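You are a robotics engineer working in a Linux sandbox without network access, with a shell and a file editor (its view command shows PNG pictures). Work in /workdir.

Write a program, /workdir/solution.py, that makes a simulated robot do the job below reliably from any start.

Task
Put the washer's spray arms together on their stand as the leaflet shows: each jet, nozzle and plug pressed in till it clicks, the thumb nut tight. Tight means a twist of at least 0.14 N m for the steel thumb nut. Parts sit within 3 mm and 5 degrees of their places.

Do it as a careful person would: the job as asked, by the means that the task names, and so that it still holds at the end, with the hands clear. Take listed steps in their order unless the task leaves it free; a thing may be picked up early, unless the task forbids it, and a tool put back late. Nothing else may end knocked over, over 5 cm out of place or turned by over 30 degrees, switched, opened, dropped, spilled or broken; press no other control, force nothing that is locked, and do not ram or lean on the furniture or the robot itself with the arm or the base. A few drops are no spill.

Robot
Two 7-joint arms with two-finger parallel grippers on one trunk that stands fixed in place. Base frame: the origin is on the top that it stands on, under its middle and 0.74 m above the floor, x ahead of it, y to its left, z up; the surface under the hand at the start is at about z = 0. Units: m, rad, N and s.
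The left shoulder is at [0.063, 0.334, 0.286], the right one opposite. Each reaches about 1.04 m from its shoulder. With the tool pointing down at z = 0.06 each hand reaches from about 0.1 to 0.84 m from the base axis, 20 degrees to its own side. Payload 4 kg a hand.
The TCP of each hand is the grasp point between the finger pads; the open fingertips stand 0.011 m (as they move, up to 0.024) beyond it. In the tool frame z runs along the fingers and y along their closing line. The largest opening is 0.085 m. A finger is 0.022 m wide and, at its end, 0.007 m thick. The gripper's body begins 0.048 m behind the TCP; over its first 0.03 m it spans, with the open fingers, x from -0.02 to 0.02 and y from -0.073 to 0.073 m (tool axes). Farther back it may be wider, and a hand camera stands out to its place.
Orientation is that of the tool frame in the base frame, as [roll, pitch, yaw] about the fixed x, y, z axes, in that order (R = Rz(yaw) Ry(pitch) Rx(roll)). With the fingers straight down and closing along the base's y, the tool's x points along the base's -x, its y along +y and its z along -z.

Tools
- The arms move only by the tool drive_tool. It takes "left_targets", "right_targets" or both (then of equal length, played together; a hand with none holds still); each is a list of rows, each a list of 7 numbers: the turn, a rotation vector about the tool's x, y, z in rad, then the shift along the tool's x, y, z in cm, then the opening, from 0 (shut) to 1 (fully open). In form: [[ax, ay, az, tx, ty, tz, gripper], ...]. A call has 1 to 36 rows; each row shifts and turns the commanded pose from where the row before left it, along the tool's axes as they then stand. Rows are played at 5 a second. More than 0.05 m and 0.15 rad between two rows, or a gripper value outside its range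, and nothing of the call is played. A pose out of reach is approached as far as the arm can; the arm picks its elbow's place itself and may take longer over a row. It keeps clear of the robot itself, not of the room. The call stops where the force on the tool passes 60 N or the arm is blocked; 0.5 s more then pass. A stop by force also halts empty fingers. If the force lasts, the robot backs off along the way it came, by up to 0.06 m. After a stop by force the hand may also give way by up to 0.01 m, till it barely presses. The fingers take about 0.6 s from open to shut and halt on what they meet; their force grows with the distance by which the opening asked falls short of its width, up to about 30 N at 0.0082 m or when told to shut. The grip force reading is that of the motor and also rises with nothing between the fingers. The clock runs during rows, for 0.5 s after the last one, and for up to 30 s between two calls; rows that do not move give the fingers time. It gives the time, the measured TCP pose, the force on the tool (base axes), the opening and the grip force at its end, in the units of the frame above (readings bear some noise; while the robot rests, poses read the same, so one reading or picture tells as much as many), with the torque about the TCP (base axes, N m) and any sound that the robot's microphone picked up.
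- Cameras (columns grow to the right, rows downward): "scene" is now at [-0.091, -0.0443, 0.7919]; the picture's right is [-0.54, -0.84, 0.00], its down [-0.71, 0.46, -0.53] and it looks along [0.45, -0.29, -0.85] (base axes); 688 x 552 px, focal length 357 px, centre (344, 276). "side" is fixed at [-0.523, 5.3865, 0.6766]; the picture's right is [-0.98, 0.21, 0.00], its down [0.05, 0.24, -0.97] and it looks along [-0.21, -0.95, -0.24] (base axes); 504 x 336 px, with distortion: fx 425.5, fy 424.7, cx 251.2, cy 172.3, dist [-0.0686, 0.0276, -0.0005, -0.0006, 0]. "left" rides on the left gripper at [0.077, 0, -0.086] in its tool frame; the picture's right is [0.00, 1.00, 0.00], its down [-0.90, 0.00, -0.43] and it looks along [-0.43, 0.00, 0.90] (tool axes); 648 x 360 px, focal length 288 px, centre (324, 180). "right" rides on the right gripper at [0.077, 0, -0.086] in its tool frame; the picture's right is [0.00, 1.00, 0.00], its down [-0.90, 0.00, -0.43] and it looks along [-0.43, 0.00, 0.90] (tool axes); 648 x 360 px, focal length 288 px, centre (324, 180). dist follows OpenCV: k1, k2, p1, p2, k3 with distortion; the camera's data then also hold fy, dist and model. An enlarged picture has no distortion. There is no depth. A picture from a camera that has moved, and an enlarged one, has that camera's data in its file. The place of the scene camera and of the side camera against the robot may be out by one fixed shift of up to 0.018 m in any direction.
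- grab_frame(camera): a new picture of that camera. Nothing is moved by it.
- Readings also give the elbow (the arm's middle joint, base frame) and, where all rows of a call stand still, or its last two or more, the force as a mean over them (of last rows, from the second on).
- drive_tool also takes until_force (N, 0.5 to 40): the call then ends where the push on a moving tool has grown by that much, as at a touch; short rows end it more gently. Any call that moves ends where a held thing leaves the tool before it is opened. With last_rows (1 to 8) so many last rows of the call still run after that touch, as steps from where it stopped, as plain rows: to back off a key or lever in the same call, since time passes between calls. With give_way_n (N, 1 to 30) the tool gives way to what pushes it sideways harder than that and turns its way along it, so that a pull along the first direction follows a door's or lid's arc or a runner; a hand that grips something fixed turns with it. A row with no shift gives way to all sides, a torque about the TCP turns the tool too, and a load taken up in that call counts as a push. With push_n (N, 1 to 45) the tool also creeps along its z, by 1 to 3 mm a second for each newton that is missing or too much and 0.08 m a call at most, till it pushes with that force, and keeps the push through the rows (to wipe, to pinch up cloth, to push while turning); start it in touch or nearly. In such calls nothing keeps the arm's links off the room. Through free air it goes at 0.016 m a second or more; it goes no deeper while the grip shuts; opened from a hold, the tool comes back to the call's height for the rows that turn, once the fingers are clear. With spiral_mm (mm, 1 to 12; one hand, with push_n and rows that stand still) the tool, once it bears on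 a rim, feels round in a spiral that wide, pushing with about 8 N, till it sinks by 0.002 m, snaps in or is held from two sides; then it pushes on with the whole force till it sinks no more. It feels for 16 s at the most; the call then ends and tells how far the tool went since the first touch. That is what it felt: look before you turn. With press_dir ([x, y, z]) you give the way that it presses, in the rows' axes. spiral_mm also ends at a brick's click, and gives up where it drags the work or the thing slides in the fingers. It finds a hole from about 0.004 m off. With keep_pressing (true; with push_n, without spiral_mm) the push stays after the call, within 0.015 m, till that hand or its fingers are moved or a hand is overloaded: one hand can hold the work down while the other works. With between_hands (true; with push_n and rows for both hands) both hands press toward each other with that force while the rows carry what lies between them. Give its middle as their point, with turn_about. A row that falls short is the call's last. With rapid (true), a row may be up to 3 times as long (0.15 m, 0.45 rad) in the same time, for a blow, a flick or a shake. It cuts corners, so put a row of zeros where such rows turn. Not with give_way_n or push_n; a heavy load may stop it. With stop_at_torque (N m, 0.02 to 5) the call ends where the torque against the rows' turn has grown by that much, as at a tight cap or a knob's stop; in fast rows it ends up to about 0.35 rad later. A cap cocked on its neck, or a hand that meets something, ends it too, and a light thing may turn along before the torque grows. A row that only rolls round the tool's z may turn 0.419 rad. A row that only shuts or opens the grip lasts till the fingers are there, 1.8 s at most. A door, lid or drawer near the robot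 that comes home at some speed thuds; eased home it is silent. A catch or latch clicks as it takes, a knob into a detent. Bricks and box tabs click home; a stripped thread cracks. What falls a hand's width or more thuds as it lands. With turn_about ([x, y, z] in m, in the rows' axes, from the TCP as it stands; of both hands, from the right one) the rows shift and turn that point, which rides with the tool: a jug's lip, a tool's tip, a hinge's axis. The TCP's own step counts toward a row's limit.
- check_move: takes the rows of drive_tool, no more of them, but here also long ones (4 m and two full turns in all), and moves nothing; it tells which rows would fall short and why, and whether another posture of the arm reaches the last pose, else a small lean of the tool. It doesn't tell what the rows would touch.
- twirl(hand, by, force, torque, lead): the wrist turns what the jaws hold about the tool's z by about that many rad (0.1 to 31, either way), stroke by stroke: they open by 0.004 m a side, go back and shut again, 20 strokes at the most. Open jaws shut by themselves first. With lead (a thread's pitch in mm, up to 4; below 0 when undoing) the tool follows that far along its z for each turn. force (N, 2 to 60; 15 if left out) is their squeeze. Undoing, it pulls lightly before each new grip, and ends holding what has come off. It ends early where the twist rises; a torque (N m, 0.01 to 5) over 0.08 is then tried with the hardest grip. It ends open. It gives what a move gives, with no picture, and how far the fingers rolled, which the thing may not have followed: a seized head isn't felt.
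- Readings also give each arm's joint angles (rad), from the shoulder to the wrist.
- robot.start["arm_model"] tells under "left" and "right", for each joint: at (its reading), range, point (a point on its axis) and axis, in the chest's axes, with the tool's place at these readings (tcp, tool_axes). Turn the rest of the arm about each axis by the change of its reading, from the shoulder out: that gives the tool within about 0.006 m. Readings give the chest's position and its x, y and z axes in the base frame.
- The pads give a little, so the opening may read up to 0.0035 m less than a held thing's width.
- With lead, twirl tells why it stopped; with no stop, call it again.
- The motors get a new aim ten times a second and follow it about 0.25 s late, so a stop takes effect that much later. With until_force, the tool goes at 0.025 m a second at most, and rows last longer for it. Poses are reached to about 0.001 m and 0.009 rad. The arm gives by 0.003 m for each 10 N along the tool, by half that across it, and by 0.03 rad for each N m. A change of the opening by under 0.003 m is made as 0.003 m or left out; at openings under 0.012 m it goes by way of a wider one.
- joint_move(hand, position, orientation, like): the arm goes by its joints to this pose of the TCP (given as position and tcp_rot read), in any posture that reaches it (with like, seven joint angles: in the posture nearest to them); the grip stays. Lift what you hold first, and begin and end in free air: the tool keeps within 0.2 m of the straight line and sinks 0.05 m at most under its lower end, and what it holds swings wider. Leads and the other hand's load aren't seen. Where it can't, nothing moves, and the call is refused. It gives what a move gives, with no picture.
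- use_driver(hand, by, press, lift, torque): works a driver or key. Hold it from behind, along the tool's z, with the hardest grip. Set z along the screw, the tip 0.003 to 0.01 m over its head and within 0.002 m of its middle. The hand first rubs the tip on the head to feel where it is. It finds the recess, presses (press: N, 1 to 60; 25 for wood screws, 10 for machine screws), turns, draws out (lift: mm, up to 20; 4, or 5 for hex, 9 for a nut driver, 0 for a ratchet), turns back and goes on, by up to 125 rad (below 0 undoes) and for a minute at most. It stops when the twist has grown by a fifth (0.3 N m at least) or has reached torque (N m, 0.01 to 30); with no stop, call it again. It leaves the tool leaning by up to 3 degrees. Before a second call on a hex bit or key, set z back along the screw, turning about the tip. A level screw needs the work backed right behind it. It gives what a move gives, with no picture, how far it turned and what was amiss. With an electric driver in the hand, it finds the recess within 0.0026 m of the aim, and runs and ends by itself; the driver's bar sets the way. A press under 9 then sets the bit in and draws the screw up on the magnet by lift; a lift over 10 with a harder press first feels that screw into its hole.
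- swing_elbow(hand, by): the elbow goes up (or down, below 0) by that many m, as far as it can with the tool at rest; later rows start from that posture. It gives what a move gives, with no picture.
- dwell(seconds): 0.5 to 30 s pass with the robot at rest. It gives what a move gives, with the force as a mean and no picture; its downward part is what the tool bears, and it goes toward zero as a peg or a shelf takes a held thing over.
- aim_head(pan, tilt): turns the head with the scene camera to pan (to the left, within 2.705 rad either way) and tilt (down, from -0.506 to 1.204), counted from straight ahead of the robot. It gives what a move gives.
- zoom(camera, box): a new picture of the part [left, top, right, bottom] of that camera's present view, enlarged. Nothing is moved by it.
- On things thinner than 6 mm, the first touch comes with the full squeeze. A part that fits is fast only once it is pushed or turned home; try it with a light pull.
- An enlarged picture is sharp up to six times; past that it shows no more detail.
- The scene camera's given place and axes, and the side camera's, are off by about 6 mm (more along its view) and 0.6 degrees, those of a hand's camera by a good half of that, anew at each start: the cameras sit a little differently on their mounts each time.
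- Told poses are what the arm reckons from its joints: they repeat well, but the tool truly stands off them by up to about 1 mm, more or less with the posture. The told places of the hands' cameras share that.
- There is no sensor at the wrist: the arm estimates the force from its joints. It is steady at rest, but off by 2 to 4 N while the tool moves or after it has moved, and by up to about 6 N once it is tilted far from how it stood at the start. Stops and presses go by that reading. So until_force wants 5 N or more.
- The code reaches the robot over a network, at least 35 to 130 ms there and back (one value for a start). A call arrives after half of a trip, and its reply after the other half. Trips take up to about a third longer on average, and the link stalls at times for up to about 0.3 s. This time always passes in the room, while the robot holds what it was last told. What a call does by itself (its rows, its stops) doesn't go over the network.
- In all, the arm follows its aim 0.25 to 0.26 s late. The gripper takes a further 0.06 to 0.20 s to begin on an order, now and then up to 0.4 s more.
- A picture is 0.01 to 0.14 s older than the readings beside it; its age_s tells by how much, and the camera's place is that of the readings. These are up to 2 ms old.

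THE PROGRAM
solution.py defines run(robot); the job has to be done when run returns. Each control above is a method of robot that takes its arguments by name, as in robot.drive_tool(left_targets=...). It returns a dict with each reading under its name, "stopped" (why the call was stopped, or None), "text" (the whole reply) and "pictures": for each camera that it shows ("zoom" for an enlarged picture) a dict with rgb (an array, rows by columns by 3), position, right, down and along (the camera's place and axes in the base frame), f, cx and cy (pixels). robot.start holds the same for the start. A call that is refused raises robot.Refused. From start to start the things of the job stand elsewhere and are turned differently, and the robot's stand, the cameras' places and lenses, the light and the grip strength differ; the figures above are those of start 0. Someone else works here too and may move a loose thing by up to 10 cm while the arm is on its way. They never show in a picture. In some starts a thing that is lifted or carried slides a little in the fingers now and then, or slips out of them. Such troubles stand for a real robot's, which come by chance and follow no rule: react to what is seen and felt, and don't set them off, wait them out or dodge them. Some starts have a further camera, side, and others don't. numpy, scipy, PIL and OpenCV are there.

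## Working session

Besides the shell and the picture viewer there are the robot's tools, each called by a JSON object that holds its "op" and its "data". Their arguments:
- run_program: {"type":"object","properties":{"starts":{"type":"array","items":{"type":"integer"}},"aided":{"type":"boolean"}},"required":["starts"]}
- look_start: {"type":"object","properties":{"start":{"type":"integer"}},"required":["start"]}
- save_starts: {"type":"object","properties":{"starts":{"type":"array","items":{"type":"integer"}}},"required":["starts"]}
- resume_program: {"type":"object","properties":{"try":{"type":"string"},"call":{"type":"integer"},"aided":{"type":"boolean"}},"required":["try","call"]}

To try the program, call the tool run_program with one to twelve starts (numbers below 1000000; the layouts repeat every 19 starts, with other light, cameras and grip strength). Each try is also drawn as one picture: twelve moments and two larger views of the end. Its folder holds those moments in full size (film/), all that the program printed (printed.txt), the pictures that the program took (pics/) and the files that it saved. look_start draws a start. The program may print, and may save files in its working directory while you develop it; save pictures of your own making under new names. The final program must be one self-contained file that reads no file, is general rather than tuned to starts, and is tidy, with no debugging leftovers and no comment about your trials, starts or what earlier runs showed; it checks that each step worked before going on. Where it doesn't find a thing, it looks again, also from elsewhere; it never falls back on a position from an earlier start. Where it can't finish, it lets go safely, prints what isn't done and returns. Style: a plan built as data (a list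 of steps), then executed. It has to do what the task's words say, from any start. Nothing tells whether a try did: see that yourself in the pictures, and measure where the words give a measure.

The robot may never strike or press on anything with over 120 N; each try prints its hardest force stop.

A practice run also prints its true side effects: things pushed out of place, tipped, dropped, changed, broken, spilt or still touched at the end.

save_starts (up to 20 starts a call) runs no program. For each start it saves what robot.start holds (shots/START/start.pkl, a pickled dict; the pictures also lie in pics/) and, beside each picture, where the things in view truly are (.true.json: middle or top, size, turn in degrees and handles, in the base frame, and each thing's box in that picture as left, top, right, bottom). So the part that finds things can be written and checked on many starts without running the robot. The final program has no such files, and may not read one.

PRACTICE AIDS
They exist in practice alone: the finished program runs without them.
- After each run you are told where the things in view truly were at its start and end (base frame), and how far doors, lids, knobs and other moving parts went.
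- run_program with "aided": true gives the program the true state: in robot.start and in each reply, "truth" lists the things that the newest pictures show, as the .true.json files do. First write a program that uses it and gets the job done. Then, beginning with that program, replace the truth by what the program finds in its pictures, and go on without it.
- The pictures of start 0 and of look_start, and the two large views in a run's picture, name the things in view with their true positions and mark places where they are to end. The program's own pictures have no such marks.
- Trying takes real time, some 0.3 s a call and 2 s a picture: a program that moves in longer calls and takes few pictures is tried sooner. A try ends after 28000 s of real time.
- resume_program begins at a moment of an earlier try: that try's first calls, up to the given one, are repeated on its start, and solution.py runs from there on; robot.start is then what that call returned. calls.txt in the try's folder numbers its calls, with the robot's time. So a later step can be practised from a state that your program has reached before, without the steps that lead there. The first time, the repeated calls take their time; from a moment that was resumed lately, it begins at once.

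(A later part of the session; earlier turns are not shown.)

```bash
cd /workdir && cat src/72_planner.py src/74_gauges.py
```

```text
# ---------------------------------------------------------------- choosing arms, grasps and poses

HOVER_GAP = 0.008
DROP = 0.012  # how high over the table a part may be let go
SWEEP_LEANS = (0.0, 0.15, -0.15, 0.4, -0.4, 0.6, -0.6, -0.72, 0.8, 1.0, 1.15)
ROUNDABOUT = 20.0  # the cost of a berth from which a part has to be moved once more

# The tool goes straight from `hover` to `pose` with the fingers at `opening`; from the hover its camera sees `watch`.
# It then takes the thing by a grasp, or else sweeps it along a way.
Move = namedtuple("Move", "cost arm pose hover opening watch thing grasp way", defaults=((), None, None, None))


def seat_hover(seat):
    """How high over its seat a part is held to be lined up."""
    return seat.kind.stem + HOVER_GAP if seat.kind.form == "peg" else SPINDLE_TOP + 0.02 - seat.pose.p[2]


def held_by(move):
    """The thing that a move takes, in the tool's frame; a sleeve's upper end is the one toward the hand."""
    kind, pose = move.thing.kind, move.pose.inverse() * move.grasp.lie
    is_upside_down = kind is SLEEVE and pose.R[2, 2] > 0
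    return Thing(kind, pose * Pose((0.0, 0.0, kind.height), about_y(math.pi)) if is_upside_down else pose)


def manner(move):
    """A key that is the same for all moves after which an arm holds a part alike."""
    held = held_by(move)
    return move.arm, *np.round(20 * held.axis), *np.round(500 * held.pose.p)


class Planner:
    """Ranks the moves that are possible on the bench as it is known now, with the other arm at home."""

    def __init__(self, bench, arms, shunned, extra=()):
        self.bench, self.shunned, self.extra = bench, shunned, list(extra)
        self.arms, self.feet = [arm for arm in arms if arm.is_calibrated], [arm.foot for arm in arms]
        self.obstacles = {arm: arm.obstacles(extra, arm.other.home) for arm in arms}
        self.seat_costs = {}

    def journey(self, arm, pose):
        distance, angle = arm.pose.apart(pose)
        return 0.6 * min(distance, 0.3) + 0.25 * min(angle, 0.6) + 0.05 * angle + 0.4 * (not arm.other.is_parked)

    def strain(self, move):
        """What a move costs by its nearness to things and to the joints' ends; None if it cannot be made."""
        arm, (for_hand, for_links) = move.arm, self.obstacles[move.arm]
        ease = arm.ease(move.pose, for_links)
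        if ease < 0.06 or hand_gap(move.pose, move.opening, for_hand) < 0.0003:
            return None
        ease, gap = min(ease, arm.ease(move.hover, for_links)), 0.005
        if ease < 0.06 or len(move.watch) and for_hand.hide(move.hover.out(arm.mount.p), move.watch).any():
            return None
        lifted = move.pose.shifted(0.005 * unit(move.hover.p - move.pose.p))
        for pose in [lifted] + straight(lifted, move.hover, 0.012):
            gap = min(gap, hand_gap(pose, move.opening, for_hand))
            if gap < 0.0003:
                return None
        failures = sum(one.arm is arm and one.pose.is_near(move.pose, 0.02, 0.1) for one in self.shunned)
        return 3 * max(0.0, 0.4 - ease) + 200 * (0.005 - gap) + 1.5 * failures if failures < 3 else None

    def ranked(self, moves, strain=None):
        """The possible ones of the moves, the cheapest first; each is examined only when it may be next."""
        waiting = []
        for number, move in enumerate(sorted(moves, key=lambda move: move.cost)):
            while waiting and waiting[0][0] <= move.cost:
                yield heapq.heappop(waiting)[-1]
            extra = (strain or self.strain)(move)
            if extra is not None:
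                heapq.heappush(waiting, (move.cost + extra, number, move._replace(cost=move.cost + extra)))
        yield from (entry[-1] for entry in sorted(waiting))

    def best(self, moves, strain=None):
        return next(self.ranked(moves, strain), None)

    # fitting

    def seatings(self, arm, held, width, seat, from_here=True):
        """Moves that bring a held part to its seat. A peg that is already in the hand may go in a little aslant."""
        kind, tool, tip = seat.kind, held.pose.inverse(), Pose(-seat.kind.stem * UP)
        if held.axis[2] > (-0.98 if kind is NUT else -0.5):
            return
        turns = (0.0, math.pi) if kind.form == "bar" else YAWS - yaw_and_lean(tool)[0] - seat.pose.yaw
        slants = (0.0, 0.07, -0.07) if kind.form == "peg" and from_here else (0.0,)
        watch = seat.pose.out([0.004 * heading(a) + 0.0015 * UP for a in YAWS[::6]]) if kind.form == "peg" else ()
        for angle, slant in itertools.product(turns, slants):
            goal = seat.pose * flat_pose(0, 0, angle) * tip * Pose(R=turn(slant * tool.R[:, 1])) * tip.inverse()
            pose, short = placing(held, width, goal.raised(0.25 * kind.stem), seat.pose.p[2])
            if short < (0.75 * kind.stem - 0.003 if kind.form == "peg" else 0.004):
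                hover = (goal * tool).raised(seat_hover(seat))
                cost = self.journey(arm, hover) + 30 * abs(slant) if from_here else 0.0
                yield Move(cost, arm, pose, hover, width + 0.007, watch)

    def seat_cost(self, move, seat):
        """What it costs to fit a part that was taken by this move; None if that cannot be done."""
        key = manner(move)
        if key not in self.seat_costs:
            best = self.best(self.seatings(move.arm, held_by(move), move.grasp.width, seat, from_here=False))
            self.seat_costs[key] = best and best.cost
        return self.seat_costs[key]

    def presses(self, peg):
        """Moves that set the shut fingers on the head of a peg that stands in its hole."""
        top = peg.pose.out((0.0, 0.0, peg.kind.height))
        for arm, yaw, lean in itertools.product(self.arms, YAWS, (0.0, 0.35, -0.35, 0.7, -0.7)):
            axes = tool_axes(yaw, lean)
            tip = (-np.sign(lean) * (PAD_HALF_WIDTH - 0.001), 0.0, fingertip(0.0))
            pose = Pose(top + 0.002 * UP - axes @ tip, axes)
            hover = pose.raised(0.024)
            yield Move(self.journey(arm, hover) + 1.5 * abs(lean), arm, pose, hover, 0.0, [top + 0.002 * UP])

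    def turnings(self, seat):
        """Moves that set the open fingers round the nut."""
        width = 2 * seat.kind.radius
        for arm, yaw in itertools.product(self.arms, YAWS):
            pose = Pose(seat.pose.p, tool_axes(yaw)).raised(0.004 + fingertip(width))
            yield Move(self.journey(arm, pose), arm, pose, pose.raised(0.036), width + 0.014)

    def viewings(self, seat):
        """Moves from which a camera shows a seat on the spindle."""
        for arm, yaw, lean in itertools.product(self.arms, YAWS, (-0.2, -0.4)):
            pose = Pose(seat.pose.p, tool_axes(yaw, lean)).at_height(SPINDLE_TOP + 0.04)
            watch = [seat.middle + (seat.kind.radius + 0.003) * heading(yaw)]
            yield Move(self.journey(arm, pose), arm, pose, pose, arm.opening, watch)

    # taking and laying down

    def picks(self, thing, source=all_grasps, from_here=True):
        """Moves that take a thing by the grasps of a source."""
        watch = [(*thing.middle[:2], thing.points[:, 2].max() + 0.001)]
        rise = 0.09 if thing.kind.form == "bar" else 0.035
        level = self.bench.level_under(thing)
        for grasp in source(thing, level if thing.foot < level + 0.004 else thing.foot):
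            hovers = [(0.0, grasp.pose.raised(rise))]
            if grasp.pose.R[2, 2] > -0.95:
                hovers.append((0.3, grasp.pose.shifted(-(rise + 0.01) * grasp.pose.R[:, 2])))
            for arm, (slanted, hover), (narrow, gap) in itertools.product(self.arms, hovers, ((0.0, 0.012), (0.3, 0.007))):
                cost = grasp.cost + slanted + narrow + (self.journey(arm, hover) if from_here else 0.0)
                yield Move(cost, arm, grasp.pose, hover, grasp.width + gap, watch, thing, grasp)

    def direct_pick(self, things, seat, from_here=True):
        """The best move that takes one of the things in such a way that it can be fitted at once."""
        def strain(move):
            costs = [self.seat_cost(move, seat)]
            costs += [self.strain(move)] if costs[0] is not None else []
            return None if None in costs else sum(costs)

        return self.best([move for thing in things for move in self.picks(thing, fitting_grasps, from_here)], strain)

    def berths(self, seat, origin):
        """Free places on the table, each with the cost of going by it, where a part lies well to be fitted."""
        bench, kind, goal = self.bench, seat.kind, seat.pose.p
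        solids = Solids(bench.solids() + self.extra + self.feet)
        spots = bench.stand.out(Chart(WORK_AREA[0] + 0.1, WORK_AREA[1] - 0.1, 0.04).points(0.0).reshape(-1, 3))
        spots = spots[solids.distances(spots).min(0) > 0.045]
        detours = np.linalg.norm(spots - origin, axis=1) + 1.3 * np.linalg.norm(spots - goal, axis=1)
        found = []
        for index in np.argsort(detours):
            for angle in YAWS[::2] if kind.form != "washer" else (0.0,):
                lying = resting(kind, spots[index], heading(angle), 0.0)
                thing = Thing(kind, lying if kind.form == "peg" else flat_pose(*spots[index, :2], angle))
                if solids.clearance(thing.points) > 0.025 and bench.holds(thing.points, 0.05).all():
                    pick = self.direct_pick([thing], seat, from_here=False)
                    found.append(((pick.cost if pick else ROUNDABOUT) + 2 * detours[index], thing))
            if sum(cost < ROUNDABOUT for cost, _ in found) > (25 if kind.form == "washer" else 90):
                break
        return found

    def shut_in(self, kind):
        """The loose parts of a kind that lie too close to the extra solids to be taken with ease."""
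        near = [thing for thing in self.bench.of_kind(kind) if Solids(self.extra).clearance(thing.points, 0, 0.1) < 0.1]
        picks = [self.best(self.picks(thing, from_here=False)) for thing in near]
        return [thing for thing, pick in zip(near, picks) if pick is None or pick.cost > 0.8]

    def layings(self, arm, held, width, berths, start, drop=DROP):
        """Moves that lay a held part down at one of the berths, letting go no more than `drop` over it."""
        for cost, berth in berths:
            if held.kind.form == "washer":
                goals = [berth.pose * flat_pose(0, 0, angle) for angle in YAWS[::3]]
            else:
                goals = rolled(held, berth.pose) if berth.is_lying else [berth.pose]
            for goal in goals:
                pose, short = placing(held, width, goal.raised(0.0003), 0.0)
                if short < drop:
                    yield Move(cost + 0.15 * start.apart(pose)[1] + 600 * short, arm, pose, pose.raised(0.03),
                               width + 0.01, (), Thing(held.kind, goal))

    def shifting_pick(self, things, berths, source=all_grasps):
        """The best move that takes one of the things in such a way that it can be laid down at a berth; where that
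        can be, right down and at a berth from which it can be fitted."""
        ranked = self.ranked(move for thing in things for move in self.picks(thing, source))
        handy = [berth for berth in berths if berth[0] < ROUNDABOUT]
        for moves, usable, drop in zip(itertools.tee(ranked, 3), (handy, handy, berths), (0.003, DROP, DROP)):
            tried = set()
            for move in moves:
                if manner(move) not in tried:
                    if self.best(self.layings(move.arm, held_by(move), move.grasp.width, usable, move.pose, drop)):
                        return move
                    tried.add(manner(move))
        return None

    def free_ways(self, thing):
        """The ways along which a thing, which this planner does not know of, may be pushed to where it can be taken."""
        solids = Solids(self.bench.solids() + self.extra + self.feet)
        body = thing.points[thing.points[:, 2] > thing.foot + 0.003]
        least = min(0.0, solids.clearance(body) - 0.001)
        for angle in YAWS[::2]:
            for length in np.arange(0.015, 0.15, 0.015):
                after = Thing(thing.kind, thing.pose.shifted(length * heading(angle)))
                if solids.clearance(body + length * heading(angle)) < least or not self.bench.holds(after.middle):
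                    break
                if length > 0.025 and solids.clearance(after.points + 0.01 * UP) > 0.008:
                    if any(self.strain(move) is not None for move in self.picks(after, from_here=False)):
                        yield (length + 0.015) * heading(angle)
                        break

    def sweeps(self, thing, ways):
        """Moves that set the shut fingers behind a thing, to push it along one of the ways; best with a flat side."""
        level, top, fingers = self.bench.level_under(thing), thing.points[:, 2].max(), hand_balls(0)[0][0]
        middle = (thing.points.min(0) + thing.points.max(0)) / 2
        for yaw, lean in itertools.product(YAWS, SWEEP_LEANS):
            over = pinch(middle, level + 0.002, yaw, lean, 0.0)
            tips = over.out(fingers)
            tips = tips[tips[:, 2] < top + 0.002]
            for way, aside in itertools.product(ways, (0.0, 0.007, -0.007)):
                along, across = unit(way), cross(UP, unit(way))
                foremost = tips[tips @ along > (tips @ along).max() - 0.003].mean(0)
                pose = over.shifted(((thing.points @ along).min() - (tips @ along).max() - 0.004) * along
                                    + ((middle - foremost) @ across + aside) * across)
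                skew = abs(math.sin(2 * (yaw - math.atan2(way[1], way[0]))))
                cost = 20 * np.linalg.norm(way) + abs(lean) + 50 * abs(aside) + 2 * skew
                for arm, hover in itertools.product(self.arms, (pose.raised(0.035), pose.shifted(-0.045 * pose.R[:, 2]))):
                    yield Move(cost + self.journey(arm, hover), arm, pose, hover, 0.0, [(*middle[:2], top + 0.001)],
                               thing, way=way)

    def freeing_sweep(self, thing):
        """The best move that pushes a thing which no grasp reaches to where one does."""
        with self.bench.without(thing):
            others = Planner(self.bench, self.arms, self.shunned, self.extra)
            ways = list(others.free_ways(thing))

        def strain(move):
            end, (for_hand, for_links) = move.pose.shifted(move.way), others.obstacles[move.arm]
            is_free = all(hand_gap(pose, 0.0, for_hand) > 0.0005 for pose in straight(move.pose, end, 0.008))
            return self.strain(move) if is_free and move.arm.ease(end, for_links) > 0.06 else None

        return self.best(self.sweeps(thing, ways), strain)

    def way_out(self, things, berths):
        """The best move that gets one of the things out of a tight spot: a pick, or else a sweep."""
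        small = [thing for thing in things if thing.kind.form != "bar"]
        return (self.shifting_pick(things, berths) or self.shifting_pick(small, berths, tight_grasps)
                or next(filter(None, map(self.freeing_sweep, small)), None))
# ---------------------------------------------------------------- measuring at the stand

TOPPLED = 0.72


def measure_hold(arm, view, screen=()):
    """How the held part truly lies between the fingers."""
    held = arm.held
    screen = finger_solids(arm.width) + palm_solids(arm.width) + moved(screen, arm.pose.inverse())
    own = view.seen_from(arm.pose, Solids(screen))
    pads = Pose((0.0, 0.0, fingertip(arm.width) - 0.008))
    pitches = np.linspace(-0.09, 0.09, 7) if held.kind.form == "bar" else np.linspace(-0.4, 0.4, 9)
    poses = [pads * Pose(R=about_y(pitch)) * pads.inverse() * held.pose for pitch in pitches]
    starts = [held.pose] + scan(held.kind.shape, poses, [own], (0.006, 0.0, 0.006), 0.0008, count=3)
    skew, size_doubt = (0.05, 0.04) if held.kind.form == "peg" else (0.01, 0.01)
    twists = freedom((0.0012, 0.0004, 0.0012), (skew, 0.1, skew))
    return best_fit(held.kind.shape, starts, [own], twists, None, (12, 8, 5, 3, 2), held.pose, size_doubt)


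def measure_seat(bench, view, seat):
    """Where a view shows a seat: by the arm that has the hole, or by the stand and what sits on its spindle."""
    if seat.kind.form == "peg":
        last = max(number for number, thing in enumerate(bench.fitted) if thing.kind.form == "bar")
        marks = bench.fitted[last:]
        twists = freedom((0.001, 0.001, 0.0007), (0.003, 0.003, 0.01))
    else:
        marks = [thing for thing in bench.fitted if thing.kind.form == "washer"][-1:]
        twists = freedom((0.0015, 0.0015, 0.0007), (0.002, 0.002, 0.005))
    frame = Pose(seat.pose.p)
    shapes = [thing.kind.shape.at(frame.inverse() * thing.pose) for thing in marks]
    others = solids_of(thing for thing in bench.fitted + bench.loose if thing not in marks)
    if seat.kind.form == "peg":
        others += moved(STAND.solids, bench.stand)
    else:
        shapes.append(STAND.at(frame.inverse() * bench.stand))
    shape, screen = sum(shapes[1:], shapes[0]), Solids(others)
    starts = [frame] + scan(shape, [frame], [view], (0.004, 0.004, 0.0), 0.0008, screen, count=2)
    result = best_fit(shape, starts, [view], twists, screen, prior=frame)
    return result._replace(pose=result.pose * frame.inverse() * seat.pose)


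def measure_hole(bench, view, peg, shown):
    """Where a view shows the rim of a hole that is about at a pose, with a held peg near it."""
    rim = bore(0, 0, 0, HOLE_RADII[peg.kind is NOZZLE], 0.0004)
    small = solids_of(thing for thing in [peg] + bench.fitted + bench.loose if thing.kind.form != "bar")
    screen = Solids(moved(STAND.solids, bench.stand) + [solid._replace(half=solid.half + 0.0008) for solid in small])
    starts = [shown] + scan(rim, [shown], [view], (0.004, 0.004, 0.0), 0.0004, screen, count=5)
    return best_fit(rim, starts, [view], freedom((0.002, 0.002, 0.0)), screen, (4, 3, 2), shown, 0.02)


def measure_seated(bench, view, seat, most):
    """A part on its spindle or in its hole, no more than `most` over its seat; the seat; and the height between."""
    covered = copy.copy(view)
    covered.screen = Solids(view.screen.members + seat.solids() + moved(seat.solids(), Pose(most * UP / 2)))
    shown = measure_seat(bench, covered, seat).pose
    screen = Solids(moved(STAND.solids, bench.stand) + solids_of(bench.fitted + bench.loose))
    starts = scan(seat.kind.shape, [shown.raised(most / 2)], [view], (0, 0, most / 2 + 0.001), 0.0006, screen, count=3)
    result = best_fit(seat.kind.shape, starts, [view], freedom((0.0004, 0.0004, 0.002), (0.03, 0.03, 0.01)), screen)
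    ends = [(side * seat.kind.half_length * (seat.kind.form == "bar"), 0.0, 0.0) for side in (1, -1)]
    return result, shown, float(shown.into(result.pose.out(ends))[:, 2].max())


def measure_toppled(view, seat):
    """A peg that has keeled over in the mouth of its hole."""
    lift = seat.kind.radius * math.sin(TOPPLED)
    leaning = Pose((0.001 + lift * math.tan(TOPPLED), 0.0, lift), about_y(TOPPLED))
    starts = scan(seat.kind.shape, [seat.pose * flat_pose(0, 0, yaw) * leaning for yaw in YAWS], [view],
                  (0.003, 0.003, 0.0), 0.0008, count=4)
    return best_fit(seat.kind.shape, starts, [view], freedom((0.001, 0.001, 0.0005), (0.1, 0.1, 0.1)))
```

```bash
cd /workdir && cat src/80_fitter.py
```

```text
# ---------------------------------------------------------------- handling the parts

TOUCH, PRESS = 8.0, 26.0
CATCH = 2000.0  # what a peg's catch resists with, in N for each m of depth
NUT_TORQUE, NUT_PITCH = 0.25, 1.25
HOME = 0.0035  # how high over its seat a picture may show a part that is home


class Fitter:
    """Takes parts, lays them down, and fits them."""

    def __init__(self, bench, arms, scout):
        self.bench, self.arms, self.scout = bench, arms, scout
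        self.shunned = []
        self.placed = None
        self.clicks_before = self.misses = 0
        self.has_searched = False

    def planner(self, extra=()):
        return Planner(self.bench, self.arms, self.shunned, list(extra) + solids_of(filter(None, [self.placed])))

    @property
    def holder(self):
        return next((arm for arm in self.arms if arm.held), None)

    def approach(self, move, opening=None):
        """Go to a move's hover; a move to which there is no way is shunned from then on."""
        move.arm.take_turn()
        arrived = move.arm.travel(move.hover, opening, solids_of(filter(None, [self.placed])))
        arrived = arrived and move.arm.can_slide(move.pose)
        if not arrived:
            self.shunned += [move] * 3
        return arrived

    def reach(self, choose, what):
        """Go to the hover of the best move to which there is a way."""
        for _ in range(8):
            move = choose()
            if move is None:
                break
            if self.approach(move, None if move.arm.held else move.opening):
                return move
        raise Setback(f"there is no way to {what}")

    # taking and laying down

    def fetch(self, choose, what):
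        """Go to the part that `choose` names, look at it closely, and take it once the picture bears it out;
        one that is partly hidden from close by counts as borne out once a second look round has shown it there."""
        bench, fresh, refound, looker = self.bench, [], [], None
        for _ in range(10):
            move = choose()
            if move is None:
                break
            arm, thing, before = move.arm, move.thing, list(bench.loose)
            is_confirmed = thing in fresh and arm is looker and arm.pose.is_near(move.hover, 0.02, 0.45)
            if not self.approach(move, move.opening):
                continue
            if not is_confirmed:
                self.scout.take_in([arm.look_at(thing.points, 0.03)], None if thing in refound else thing)
            elif move.grasp:
                return self.grip(move)
            else:
                self.sweep(move)
            fresh, looker = [one for one in bench.loose if one not in before] + refound, arm
            count = sum(one.kind is thing.kind for one in before)
            if len(bench.of_kind(thing.kind)) < count:
                self.scout.search(thing.kind, count, thing.middle)
                refound = [one for one in bench.loose if np.linalg.norm(one.middle - thing.middle) < 0.005]
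                self.shunned += [move] * len(refound)
        raise Setback(f"there is no way to take {what}")

    def sweep(self, move):
        arm = move.arm
        if arm.feel(move.pose, TOUCH) > 0.004:
            self.give_up(move, f"the fingers met something by the {move.thing.kind.name}")
        self.bench.loose.remove(move.thing)
        arm.feel(move.pose.shifted(move.way), TOUCH)
        arm.slide(move.pose, 0.015)
        arm.slide(move.hover)

    def grip(self, move):
        arm, name = move.arm, move.thing.kind.name
        if arm.feel(move.pose, TOUCH) > 0.004:
            self.give_up(move, f"the fingers met something by the {name}")
        arm.set_grip(0.0)
        if not -0.0045 < arm.width - move.grasp.width < 0.003:
            arm.set_grip(move.opening)
            self.give_up(move, f"the fingers did not close on the {name}")
        arm.held, arm.opening, self.has_searched = held_by(move), move.grasp.width, False
        self.bench.loose.remove(move.thing)
        arm.lift(0.03 * unit(move.hover.p - move.pose.p))
        return arm

    def give_up(self, move, reason):
        self.shunned.append(move)
        move.arm.slide(move.hover)
        raise Setback(reason)

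    def lay_down(self, arm, berths):
        def choose():
            planner = self.planner()
            return planner.best(planner.layings(arm, arm.held, arm.opening, berths, arm.pose))

        move = self.reach(choose, f"lay down the {arm.held.kind.name}")
        arm.feel(move.pose, TOUCH)
        arm.held = None
        self.bench.loose.append(move.thing)
        arm.set_grip(move.opening)
        arm.slide(move.hover)

    def take(self, seat):
        """Get a part for a seat into a hand that can fit it; by way of the table where it lies awkwardly."""
        bench, kind = self.bench, seat.kind

        @functools.lru_cache(maxsize=1)
        def berths():
            return self.planner().berths(seat, self.holder.pose.p if self.holder else bench.of_kind(kind)[0].middle)

        def choose():
            planner, things = self.planner(), bench.of_kind(kind)
            direct = planner.direct_pick(things, seat)
            least = min((cost for cost in planner.seat_costs.values() if cost is not None), default=0.0)
            if not things or direct and direct.cost < least + (4.0 if kind.form == "bar" else 2.6):
                return direct
            return (planner.shifting_pick(things, berths()) or direct) if direct else planner.way_out(things, berths())

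        for _ in range(4):
            if not self.has_searched and choose() is None:
                self.has_searched = True
                self.scout.search(kind, len(bench.of_kind(kind)) + 1)
            if not bench.of_kind(kind):
                raise Setback(f"no {kind.name} is to be seen")
            arm, planner = self.fetch(choose, f"the {kind.name}"), self.planner()
            if planner.best(planner.seatings(arm, arm.held, arm.opening, seat)):
                return arm
            self.lay_down(arm, berths())
        raise Setback(f"the {kind.name} cannot be held so that it fits")

    # fitting

    def sight(self, arm, seat, screen=()):
        """Take a picture of the held part and its seat, and note how the part lies in the fingers.
        Gives the view and the seat's pose in it, which is None unless both showed well."""
        mouth = seat.pose.p + UP * (0.0 if seat.kind.form == "peg" else seat_hover(seat) - 0.04)
        view = arm.look_at(np.vstack([arm.pose.out(arm.held.points), mouth]), 0.009)
        hold = measure_hold(arm, view, screen)
        if hold.support > 0.3:
            arm.held = Thing(seat.kind, hold.pose)
        view.screen = arm.screen()
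        shown = measure_seat(self.bench, view, seat)
        if seat.kind.form == "peg":
            rim = measure_hole(self.bench, view, Thing(seat.kind, arm.pose * arm.held.pose), shown.pose)
            shown = rim if rim.support > 0.7 and rim.seen > 0.12 else shown
        return view, shown.pose if hold.support > 0.3 and shown.support > 0.25 else None

    def line_up(self, arm, seat):
        """Bring the held part over its seat, till a picture of both shows it there. Gives the move that is left."""
        kind, error, shown = seat.kind, Pose(), None
        for _ in range(8):
            planner = self.planner()
            move = planner.best(planner.seatings(arm, arm.held, arm.opening, seat))
            if move is None:
                break
            move = move._replace(pose=error * move.pose, hover=error * move.hover)
            is_lined_up = shown and arm.pose.is_near(move.hover, 0.002, 0.02 if kind.form == "bar" else 0.05)
            if not self.approach(move):
                continue
            if is_lined_up:
                return move
            shown = self.sight(arm, seat)[1]
            if shown:
                turned = about_z(wrap(shown.yaw - seat.pose.yaw) * (kind.form == "bar"))
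                error = Pose(shown.p, turned) * Pose(-seat.pose.p)
            else:
                self.shunned.append(move)
        raise Setback(f"the {kind.name} could not be lined up")

    def push_course(self, seat, depth, straighten=0.0):
        """Where the head of a peg that is `depth` in its hole has to go sideways under a push: onto the hole's axis,
        and outward as a spray arm tips over its saddle."""
        outward = (seat.pose.p - self.bench.stand.p) * LEVEL
        distance, _, saddle_height = np.array(SADDLES[seat.kind is NOZZLE][:3]) / 1000
        lever, height = np.linalg.norm(outward) - distance - SADDLE_HALF, seat.pose.p[2] + 0.019 - saddle_height

        def course(gone, load):
            dip = gone - max(min(load / CATCH, 0.7 * seat.kind.stem) - depth, 0.0) - 0.0004
            tilt = np.clip(dip / lever, 0.0, 0.09) if lever > 0.015 else 0.0
            return straighten * min(load / 6, 1.0) + tilt * height * unit(outward)

        return course

    def sound(self, arm, seat):
        """With the held peg's tip resting on the spray arm, a picture leaves no doubt about its distance.
        Gives the tool's pose that has the tip in the hole's mouth, or None."""
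        with arm.under_load():
            view, shown = self.sight(arm, seat)
            tool = arm.pose
        if shown is None:
            return None
        tip = (tool * arm.held.pose).out((0.0, 0.0, -seat.kind.stem))
        on_arm = view.on_plane(view.pixels(tip), shown.p[2])
        arm.held = Thing(seat.kind, arm.held.pose.shifted(tool.R.T @ (on_arm - tip)))
        return tool.shifted(shown.p - on_arm) if np.linalg.norm(shown.p - on_arm) < 0.008 else None

    def insert(self, arm, move, seat):
        """Set the held peg down on its hole's rim to find the way in, and push it in till it sticks.
        Gives its height over the seat, or None."""
        kind, gap = seat.kind, 0.0015
        mouth = move.hover.shifted(0.0035 * unit(move.hover.R[:, 1] * LEVEL) - HOVER_GAP * UP)
        for attempt in range(4):
            arm.move([arm.pose.at_height(mouth.p[2] + gap + 0.002), mouth.raised(gap + 0.002), mouth.raised(gap)])
            for sunk, load in arm.bear_down(arm.held.middle, self.push_course(seat, 0.0), 0.0):
                is_on_rim = load > 3.5 and sunk - gap < (0.0005 if attempt else 0.004)
                if is_on_rim or load > 11.5 or sunk - gap > 0.009 or self.clicks > self.clicks_before:
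                    break
            if not is_on_rim:
                return max(kind.stem + gap - sunk, kind.stem - load / CATCH) if self.is_stuck(arm, seat) else None
            mouth = self.sound(arm, seat)
            if mouth is None:
                break
        return None

    def is_stuck(self, arm, seat):
        """Tell from a picture whether the held peg stands upright in its hole."""
        with arm.under_load():
            shown = self.sight(arm, seat, solids_of(self.bench.fitted))[1]
            peg = arm.pose * arm.held.pose
        return shown is not None and peg.R[2, 2] > 0.98 and np.linalg.norm((peg.p - shown.p) * LEVEL) < 0.004

    def thread(self, arm, move, seat):
        """Lower the held part on the spindle, till it is so low that it may be let go. Gives its height, or None."""
        kind = seat.kind
        for offset in (0.0, 0.0016, -0.0016):
            aside = offset * heading(yaw_and_lean(move.pose)[0])
            arm.slide(arm.pose.at_height(move.hover.p[2] - 0.012))
            arm.slide(move.hover.shifted(aside - 0.015 * UP))
            for _ in range(1 if kind is NUT else 2):
                arm.feel(move.pose.shifted(aside * (kind is NUT)), TOUCH, 0.002 if kind is NUT else 0.005)
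                height = seat_hover(seat) + arm.measured().p[2] + arm.drift[2] - move.hover.p[2]
                if height < (0.0065 if kind.form == "bar" else 0.0085 if kind is NUT else 0.0115):
                    return height
        return None

    def put(self, arm, seat):
        """Leave the held part in its hole or on the spindle."""
        kind, self.clicks_before = seat.kind, self.clicks
        move = self.line_up(arm, seat)
        height = (self.insert if kind.form == "peg" else self.thread)(arm, move, seat)
        if height is None:
            arm.slide(arm.pose.at_height(move.hover.p[2]))
            self.shunned.append(move)
            raise Setback(f"the {kind.name} does not go in")
        self.placed, arm.held = Thing(kind, seat.pose.raised(max(height, 0.0))), None
        arm.set_grip(move.opening)
        arm.slide(arm.pose.at_height(move.hover.p[2] + 0.012 * (kind.form == "peg")))

    def gauge(self, arm, seat):
        """Look at the placed part; gives its pose as it shows, the seat's, and how high it stands over its seat.
        It counts as lost once it has not shown from three sides."""
        kind = seat.kind
        most = kind.stem + 0.002 if kind.form == "peg" else 0.016
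        view = arm.look_at(np.vstack([seat.points, seat.points + most * UP]), 0.018)
        result, shown, height = measure_seated(self.bench, view, seat, most)
        if result.support * min(1.0, result.seen / 0.3) > 0.35:
            self.placed, self.misses = Thing(kind, seat.pose.raised(max(height, 0.0))), 0
            return result.pose, shown, height
        toppled = kind.form == "peg" and measure_toppled(view, seat)
        if toppled and toppled.support > 0.45:
            self.pull_out(Thing(kind, toppled.pose), seat)
            raise Setback(f"the {kind.name} has keeled over")
        self.shunned += [Move(0.0, arm, Pose(arm.pose.p, about_z(angle) @ arm.pose.R).raised(-0.015), None, 0.0)
                         for angle in np.linspace(-0.5, 0.5, 7)]
        self.misses += 1
        if self.misses == 3:
            self.placed, self.misses, self.shunned = None, 0, []
            self.scout.search(kind, len(self.bench.of_kind(kind)) + 1, seat.pose.p)
        raise Setback(f"the {kind.name} does not show in its place")

    def pull_out(self, thing, seat):
        """Take back a part that sits askew in its hole or on the spindle."""
        self.placed = None
        self.bench.loose.append(thing)
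        berths = self.planner().berths(seat, seat.pose.p)
        self.grip(self.reach(lambda: self.planner().shifting_pick([thing], berths), f"take out the {thing.kind.name}"))

    def press(self, seat):
        """Press the placed peg with the shut fingers till it clicks; where it binds, rock it under the load.
        Tells whether it has clicked and feels home."""
        def choose():
            planner = self.planner()
            return planner.best(planner.presses(self.placed))

        move, crown = self.reach(choose, f"press the {seat.kind.name}"), (0.0, 0.0, seat.kind.height)
        arm, planned, has_clicked = move.arm, self.placed.pose.out(crown), self.clicks > self.clicks_before
        peg, shown, height = self.gauge(arm, seat)
        straighten = np.clip((shown.p - peg.out(crown)) * LEVEL, -0.002, 0.002)
        touch = move.pose.shifted(peg.out(crown) - planned).raised(-0.002)
        arm.move([touch.raised(0.005), touch.raised(0.003)])
        course = self.push_course(seat, seat.kind.stem - height, straighten)
        tip = move.pose.into(planned + 0.002 * UP)
        for sunk, load in arm.bear_down(tip, course, 0.6):
            is_done = load > 7 if has_clicked else self.clicks > self.clicks_before
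            if is_done or load > PRESS or sunk > height + 0.013:
                break
        pressed = arm.pose
        for radius in (0.0015, 0.003, 0.0045):
            if self.clicks == self.clicks_before and load > PRESS:
                arm.move([pressed.shifted(radius * heading(angle)) for angle in YAWS[::2]] + [pressed])
        felt = arm.measured().out(tip)[2] + arm.drift[2] - shown.out(crown)[2]
        arm.slide(touch.raised(0.026), 0.015)
        return self.clicks > self.clicks_before and felt < 0.0025

    def twirl(self, arm, place, by):
        """Turn the nut for some strokes, with the tool set upright at a place."""
        arm.slide(Pose(place, tool_axes(yaw_and_lean(arm.pose)[0])), 0.015)
        reply = arm.call("twirl", hand=arm.side, by=by, force=20.0, torque=NUT_TORQUE * (1 if by > 0 else 3),
                         lead=math.copysign(NUT_PITCH, by))
        arm.resume()
        arm.grip = arm.opening = arm.width
        return reply

    def tighten(self, seat):
        """Turn the placed nut till it goes no further under the torque. Tells whether it is then home."""
        move = self.reach(lambda: self.planner().best(self.planner().turnings(seat)), "turn the thumb nut")
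        arm, is_tight = move.arm, False
        place = move.pose.p + (self.gauge(arm, seat)[1].p - seat.pose.p) * LEVEL
        for _ in range(8):
            reply = self.twirl(arm, place, 31.0)
            is_tight = "torque asked" in (reply["stopped"] or "") and reply.get("fingers rolled", 0.0) < 1.5
            if is_tight:
                break
        arm.slide(arm.pose.at_height(move.hover.p[2]))
        if self.gauge(arm, seat)[-1] < HOME:
            return is_tight
        self.undo(arm, place, seat)
        return False

    def undo(self, arm, place, seat):
        """Turn back a nut that has stuck on its way down, and take it off."""
        for _ in range(4):
            self.twirl(arm, place + 0.004 * UP, -31.0)
            if arm.width < 2 * NUT.radius + 0.003:
                self.placed, arm.grip = None, 0.0
                arm.held = Thing(NUT, Pose((0.0, 0.0, fingertip(arm.width)), TOOL_DOWN))
                break
        arm.slide(arm.pose.at_height(place[2] + 0.04), 0.015)

    def check(self, seat, arm):
        """Tell from a picture whether the placed part is home on the spindle; if not, take it back."""
        arm = arm or self.reach(lambda: self.planner().best(self.planner().viewings(seat)), f"see the {seat.kind.name}").arm
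        pose, _, height = self.gauge(arm, seat)
        if height > HOME:
            self.pull_out(Thing(seat.kind, pose), seat)
        return height <= HOME

    @property
    def clicks(self):
        return sum(arm.clicks for arm in self.arms)

    def fit_part(self, seat):
        kind, arm = seat.kind, None
        self.recover(seat, is_due=True)
        if self.placed is None:
            arm = self.take(seat)
            self.put(arm, seat)
        if not (self.press(seat) if kind.form == "peg" else self.tighten(seat) if kind is NUT else self.check(seat, arm)):
            raise Setback(f"the {kind.name} is not home")
        self.placed, self.shunned = None, []
        self.bench.fitted.append(seat)

    def recover(self, seat, is_due=False):
        """Empty the hands after a setback. A part that was due and was lost by its seat may have dropped onto it."""
        arm = self.holder
        if arm is None:
            return
        part = Thing(arm.held.kind, arm.pose * arm.held.pose)
        arm.set_grip(0.0)
        if arm.width > 0.003:
            is_on_spindle = np.linalg.norm((part.pose.p - self.bench.stand.p) * LEVEL) < 0.012
            arm.slide(arm.pose.raised(max(0.015, (SPINDLE_TOP + 0.02 - part.foot) * is_on_spindle)), 0.015)
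            self.lay_down(arm, self.planner().berths(Thing(part.kind, seat.pose), part.middle))
            return
        print(f"the {part.kind.name} has slipped from the fingers")
        arm.held, arm.opening = None, 0.0
        if is_due and np.linalg.norm((part.pose.p - seat.pose.p) * LEVEL) < 0.012:
            self.placed = seat
        else:
            self.scout.search(part.kind, len(self.bench.of_kind(part.kind)) + 1, part.middle)

    def let_go(self, seat):
        """Empty the hands for good: at a berth, or else on whatever lies below."""
        try:
            self.recover(seat)
        except Setback:
            arm = self.holder
            if arm is not None:
                arm.feel(arm.pose.at_height(0.0), TOUCH)
                arm.held = None
                arm.set_grip(arm.opening + 0.01)
                arm.slide(arm.pose.raised(0.04))

    def free(self, seat, future):
        """Move away the parts for a seat that the solids yet to come would shut in."""
        def shut_in():
            return self.planner(future).shut_in(seat.kind)

        self.recover(seat)
        for _ in self.bench.of_kind(seat.kind):
            if shut_in():
                berths = self.planner(future).berths(seat, shut_in()[0].middle)
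                arm = self.fetch(lambda: self.planner().way_out(shut_in(), berths), f"the {seat.kind.name}")
                self.lay_down(arm, berths)
```

```bash
cd /workdir && cat src/90_plan.py src/70_scout.py src/42_router.py
```

```text
# ---------------------------------------------------------------- the job

# A part, and its seat in the stand's frame: x, y and z in mm, and its turn.
Place = namedtuple("Place", "kind x y z yaw", defaults=(0.0,))

LEAFLET_ORDER = [
    Place(RING, 0, 0, 24),
    Place(WASH_ARM, 0, 0, 34, math.pi / 2),
    *[Place(kind, 0, side * y, 52) for kind, y in ((BLUE_JET, 55), (BLUE_JET, 90), (ORANGE_JET, 122), (PLUG, 154))
      for side in (1, -1)],
    Place(SLEEVE, 0, 0, 58),
    Place(RINSE_ARM, 0, 0, 80),
    *[Place(NOZZLE, side * x, 0, 96) for x in (58, 106) for side in (1, -1)],
    Place(BUSH, 0, 0, 96),
    Place(NUT, 0, 0, 104),
]


class Job:
    """The things that a step of the plan can do. Each raises a Setback if it has not worked."""

    def __init__(self, robot):
        self.robot, readings = robot, dict(robot.start)
        self.arms = [Arm(robot, side, readings) for side in ("left", "right")]
        for arm, other in zip(self.arms, self.arms[::-1]):
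            arm.other = other
        self.head_pans = itertools.cycle((None, 0.0, -0.6, 0.6))
        self.scout = self.fitter = self.seat = None
        self.seats = {}

    def find_stand(self):
        pan, picture = next(self.head_pans), self.robot.start["pictures"]["scene"]
        if pan is not None:
            self.arms[0].call("aim_head", pan=pan, tilt=0.95)
            picture = self.arms[0].call("grab_frame", camera="scene")["pictures"]["scene"]
        screen = Solids([solid for arm in self.arms for solid in arm.body() + [arm.foot]])
        bench = find_bench(View(picture, told_pose(picture), screen))
        if bench is None:
            raise Setback("the head's camera does not show the stand")
        for arm in self.arms:
            arm.take_bench(bench)
        self.scout = Scout(bench, self.arms)
        if not self.scout.place_stand():
            raise Setback("the hands' cameras do not show the stand")
        self.fitter = Fitter(bench, self.arms, self.scout)
        for place in LEAFLET_ORDER:
            pose = flat_pose(place.x / 1000, place.y / 1000, place.yaw, place.z / 1000)
            self.seats[place] = Thing(place.kind, bench.stand * pose)

    def find_parts(self):
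        self.scout.survey([place.kind for place in LEAFLET_ORDER])
        self.scout.calibrate()

    def make_room(self, kind):
        seats = list(self.seats.values())
        last = max(number for number, seat in enumerate(seats) if seat.kind is kind)
        self.seat = seats[last]
        self.fitter.free(self.seat, solids_of(seats[:last]))

    def fit(self, place):
        self.seat = self.seats[place]
        self.fitter.fit_part(self.seat)

    def withdraw(self):
        if self.fitter is None:
            return
        self.fitter.let_go(self.seat)
        for arm in sorted(self.arms, key=lambda arm: arm.pose.p[2]):
            if not (arm.park() or arm.travel(arm.pose.at_height(0.3))):
                raise Setback(f"the {arm.side} arm finds no way out of the work")


Step = namedtuple("Step", "what action arguments attempts is_needed", defaults=((), 4, True))

PLAN = [
    Step("find the stand", Job.find_stand, attempts=8),
    Step("find the parts", Job.find_parts),
    *[Step(f"keep the {kind.name} within reach", Job.make_room, (kind,), is_needed=False) for kind in KINDS[3:]],
    *[Step(f"fit the {place.kind.name}", Job.fit, (place,), attempts=12) for place in LEAFLET_ORDER],
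]
LAST_STEP = Step("take the hands away", Job.withdraw)


def carry_out(job, step):
    """Try a step till it works. Tells whether it did."""
    for _ in range(step.attempts):
        try:
            step.action(job, *step.arguments)
            return True
        except Setback as setback:
            print(f"{step.what}: {setback}")
    return False


def run(robot):
    job, undone = Job(robot), list(PLAN)
    while undone and (carry_out(job, undone[0]) or not undone[0].is_needed):
        undone.pop(0)
    if not carry_out(job, LAST_STEP):
        undone.append(LAST_STEP)
    print("Not done: " + "; ".join(step.what for step in undone) if undone else "The spray arms are put together.")
# ---------------------------------------------------------------- looking round

SURVEY_BOXES = ((0, 0, 396, 220), (252, 0, 648, 220))


class Scout:
    """Takes the hands' cameras over the bench, and notes what they show."""

    def __init__(self, bench, arms):
        self.bench, self.arms = bench, arms
        self.kinds = KINDS

    def outlooks(self, arms, points, height, twist):
        """Poses in which a camera looks down from a height, each with its arm and the points that it would show."""
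        pitch = height / 3.6
        targets = np.unique(np.round(points[:, :2] / pitch), axis=0) * pitch
        fixed = self.bench.furniture() + [arm.foot for arm in self.arms]
        for arm in arms:
            for_hand, for_links = arm.obstacles(other_at=arm.other.home)
            for target, yaw in itertools.product(targets, twist + np.arange(8) * math.pi / 4):
                axes = tool_axes(yaw, 0.27)
                pose = Pose((*(target - 0.06 * height * heading(yaw)[:2]), height) - axes @ CAMERA_MOUNT.p, axes)
                if arm.ease(pose, for_links) > 0.3 and hand_gap(pose, arm.opening, for_hand) > 0.02:
                    eye, (u, v) = pose.out(CAMERA_MOUNT.p), arm.frame_pixels(pose, points).T
                    shown = (np.abs(u - FRAME[0] / 2) < 260) & (v > 22) & (v < 198)
                    if shown.any():
                        shown[shown] = ~Solids(fixed + arm.link_solids(pose)).hide(eye, points[shown], 0.012)
                        yield arm, pose, shown

    def views_of(self, points, height, twist=0.0, least=0.008, arms=None):
        """Go from outlook to outlook, the most telling first, till the points are seen; yields the views of each."""
        outlooks, unseen = list(self.outlooks(arms or self.arms, points, height, twist)), np.ones(len(points), bool)

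        def worth(outlook):
            arm, pose, shown = outlook
            distance, angle = arm.pose.apart(pose)
            return np.sum(shown & unseen) / (1 + 0.4 * distance + 0.08 * angle + 0.3 * (not arm.other.is_parked))

        while outlooks:
            outlooks.sort(key=worth)
            arm, pose, shown = outlooks.pop()
            if np.sum(shown & unseen) <= least * len(points):
                return
            arm.take_turn()
            if not arm.travel(pose):
                outlooks = [o for o in outlooks if o[0] is not arm or not o[1].is_near(pose, 0.15, 0.4)]
                continue
            if not arm.is_calibrated and not arm.held:
                arm.calibrate()
            if arm.is_calibrated:
                unseen &= ~shown
                yield [arm.look(box) for box in SURVEY_BOXES]

    def area(self, low=WORK_AREA[0], high=WORK_AREA[1], cell=0.04):
        """Points spread over a part of the work place, but for those under the furniture."""
        points = self.bench.stand.out(Chart(np.add(low, cell / 2), high, cell).points(0.01).reshape(-1, 3))
        solids = Solids(self.bench.furniture() + [arm.foot for arm in self.arms])
        return points[(solids.distances(points).min(0) > 0) & self.bench.holds(points)]

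    def place_stand(self):
        """Measure the stand with a hand's camera. Tells whether that worked."""
        bench = self.bench
        for twist in (0.0, 0.4):
            for views in self.views_of(self.area(-PLATE_HALF, PLATE_HALF), 0.43, twist):
                starts = scan(STAND, [bench.stand], views, (0.036, 0.036, 0), 0.003, count=3)
                stand = best_fit(STAND, starts, views, freedom((0.01, 0.01, 0.0002), (0.0003, 0.0003, 0.03)))
                if stand.support > 0.3 and stand.seen > 0.6:
                    bench.stand = flat_pose(*stand.pose.p[:2], stand.pose.yaw)
                    return True
        return False

    def take_in(self, views, focus=None):
        for view in views:
            Survey(view, self.bench).take_in(self.kinds, focus)

    def survey(self, wanted):
        """Look over the work place; its rim only if parts are still missing."""
        for low, high in ((WORK_AREA[0] + 0.09, WORK_AREA[1] - 0.11), WORK_AREA):
            for views in self.views_of(self.area(low, high), 0.45, least=0.025):
                self.take_in(views)
            if all(len(self.bench.of_kind(kind)) >= wanted.count(kind) for kind in wanted):
                return

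    def calibrate(self):
        """See to it that the camera of each arm is calibrated, over the bench."""
        for arm in self.arms:
            if not arm.is_calibrated:
                self.take_in(next(self.views_of(self.area(), 0.36, arms=[arm]), []))

    def search(self, kind, count=1, near=None):
        """Look round a place, or else everywhere, from other sides and closer by, till so many loose parts of a kind
        are known."""
        rounds = [(self.area(), 0.42, 0.4), (self.area(cell=0.03), 0.28, 0.0), (self.area(cell=0.03), 0.33, 0.4)]
        if near is not None:
            middle = self.bench.stand.into(near)[:2]
            rounds = [(self.area(middle - 0.14, middle + 0.14, 0.02), 0.36, 0.0)]
        for points, height, twist in rounds:
            for views in self.views_of(points, height, twist):
                self.take_in(views)
                if len(self.bench.of_kind(kind)) >= count:
                    return
# ---------------------------------------------------------------- finding a way for an arm

WAY_GAP, WAY_HEIGHT = 0.012, 0.05


def hand_gap(pose, opening, solids, load=None):
    """The least gap between the hand with its load and the solids, or the table under all but the fingers."""
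    clusters = hand_balls(round(opening * 1000)) + ([] if load is None else [(load.points, 0.0)])
    gap = min(pose.out(points)[:, 2].min() - radius for points, radius in clusters[1:])
    for points, radius in clusters:
        if gap < 0:
            break
        gap = min(gap, solids.clearance(pose.out(points), radius))
    return gap


class Router:
    """Finds ways, as stops between which all joints turn evenly, on which arm, hand and load keep in the clear."""

    def __init__(self, chain, opening, load, for_hand, for_links):
        self.chain, self.opening, self.load, self.for_hand, self.for_links = chain, opening, load, for_hand, for_links
        self.lowest = np.vstack([hand_balls(round(opening * 1000))[0][0]] + ([load.points] if load else []))

    def gap(self, pose):
        return hand_gap(pose, self.opening, self.for_hand, self.load)

    def room(self, joints):
        """The tool's pose in a posture; and the gaps round the hand, under it and round the links."""
        tool, links = self.chain.links(joints)
        return tool, np.array([self.gap(tool), tool.out(self.lowest)[:, 2].min(),
                               self.for_links.clearance(*link_balls(links))])

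    def is_straight(self, joints, start, goal):
        """Whether the tool may simply go straight to a goal close by."""
        posture = self.chain.posture(goal)
        if posture is None or np.abs(posture - joints).max() > 0.6 or not start.is_near(goal, 0.06, 0.6):
            return False
        least = min(0.004, self.gap(start) - 0.0005, self.gap(goal) - 0.0005)
        return all(self.gap(pose) >= least for pose in straight(start, goal, 0.006, 0.04))

    def is_free(self, first, last):
        """Whether there is room between two postures: near them as much as they have, and more farther on."""
        tools = [self.chain.forward(first + share * (last - first))[0] for share in np.linspace(0, 1, 5)]
        length = sum(np.dot(a.apart(b), (1.0, 0.2)) for a, b in zip(tools, tools[1:]))
        ends = [self.room(first), self.room(last)]
        shares = (1 - np.cos(math.pi * ticks(length + 0.05, 0.014))) / 2
        for share in itertools.chain(*(shares[k::4] for k in (2, 0, 1, 3))):
            tool, gaps = self.room(first + share * (last - first))
            needs = [room - 0.001 + np.linalg.norm(tool.p - end.p) * np.array([0.06, 0.3, 0.0]) for end, room in ends]
            if np.any(gaps < np.min(needs + [(WAY_GAP, WAY_HEIGHT, WAY_GAP)], axis=0)):
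                return False
        return True

    def stops(self, poses):
        """Those of the poses at which the arm may stop on its way, each with its posture."""
        postures = [(pose, self.chain.posture(pose)) for pose in poses]
        return [(pose, joints) for pose, joints in postures
                if self.chain.slack(joints) > 0.12 and self.room(joints)[1].min() > 0.003]

    def step_back(self, joints, pose):
        """A pose close by that is less cramped than a tight spot; None if the spot is not tight or there is none."""
        def comfort(posture):
            return np.minimum(self.room(posture)[1], (0.02, WAY_HEIGHT, 0.02)) @ (1.0, 0.2, 1.0)

        steps = [pose.shifted(0.03 * unit(way)) for way in itertools.product((-1, 0, 1), (-1, 0, 1), (0.2, 1))]
        stops = sorted(self.stops(steps), key=lambda stop: -comfort(stop[1]))
        least = comfort(joints) + 0.001
        return next((step for step, posture in stops
                     if comfort(posture) > least and self.is_straight(joints, pose, step)), None)

    def stops_over(self, pose):
        inward = unit(self.chain.shoulder - pose.p) * LEVEL
        return self.stops([pose.raised(height) for height in (0.035, 0.08, 0.14, 0.22)]
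                          + [pose.shifted(-0.08 * pose.R[:, 2]), pose.shifted(0.1 * UP + 0.08 * inward)])

    def stops_between(self, first, last):
        """Stops with the fingers down, high over the bench."""
        poses = []
        for share, roll_share, (radius, height) in itertools.product(
                (0.0, 0.5, 1.0), (0.0, 1.0), ((0.45, 0.22), (0.3, 0.3), (0.45, 0.38))):
            bearing = self.chain.sense * (first[0] + share * (last[0] - first[0]))
            roll = self.chain.sense * (first[6] + roll_share * (last[6] - first[6]))
            poses.append(Pose(self.chain.shoulder + radius * heading(bearing), tool_axes(bearing + roll)).at_height(height))
        return self.stops(poses)

    def ways(self, joints, start, goal):
        """Ways from a posture, in which the tool is at `start`, to a goal; the quickest first."""
        first, last = (start, joints), (goal, self.chain.posture(goal))
        if last[1] is None or self.gap(goal) < 0:
            return
        choices = [[[]] + [[stop] for stop in stops] for stops in (
            self.stops_over(start), self.stops_between(joints, last[1]), self.stops_over(goal))]
        ways = [list(zip([first, *up, *across, *down], [*up, *across, *down, last]))
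                for up, across, down in itertools.product(*choices)]
        verdicts = {}
        for way in sorted(ways, key=lambda legs: sum(0.3 + np.abs(b[1] - a[1]).max() for a, b in legs)):
            for a, b in sorted(way, key=lambda leg: verdicts.get((leg[0][0], leg[1][0]), 0.5)):
                if (a[0], b[0]) not in verdicts:
                    verdicts[a[0], b[0]] = self.is_free(a[1], b[1])
                if not verdicts[a[0], b[0]]:
                    break
            else:
                yield [stop for a, b in way for stop in self.pieces(a[1], b[1]) + [b]]

    def pieces(self, first, last):
        """Stops that part a long swing, so that the tool never strays far from a straight line."""
        for count in itertools.count(1):
            postures = np.linspace(first, last, 2 * count + 1)
            tools = [self.chain.forward(joints)[0] for joints in postures]
            strays = np.array([b.p - (a.p + c.p) / 2 for a, b, c in zip(tools[::2], tools[1::2], tools[2::2])])
            if np.linalg.norm(strays, axis=1).max() < 0.15 and strays[:, 2].min() > -0.035:
                return list(zip(tools, postures))[2:-1:2]
```

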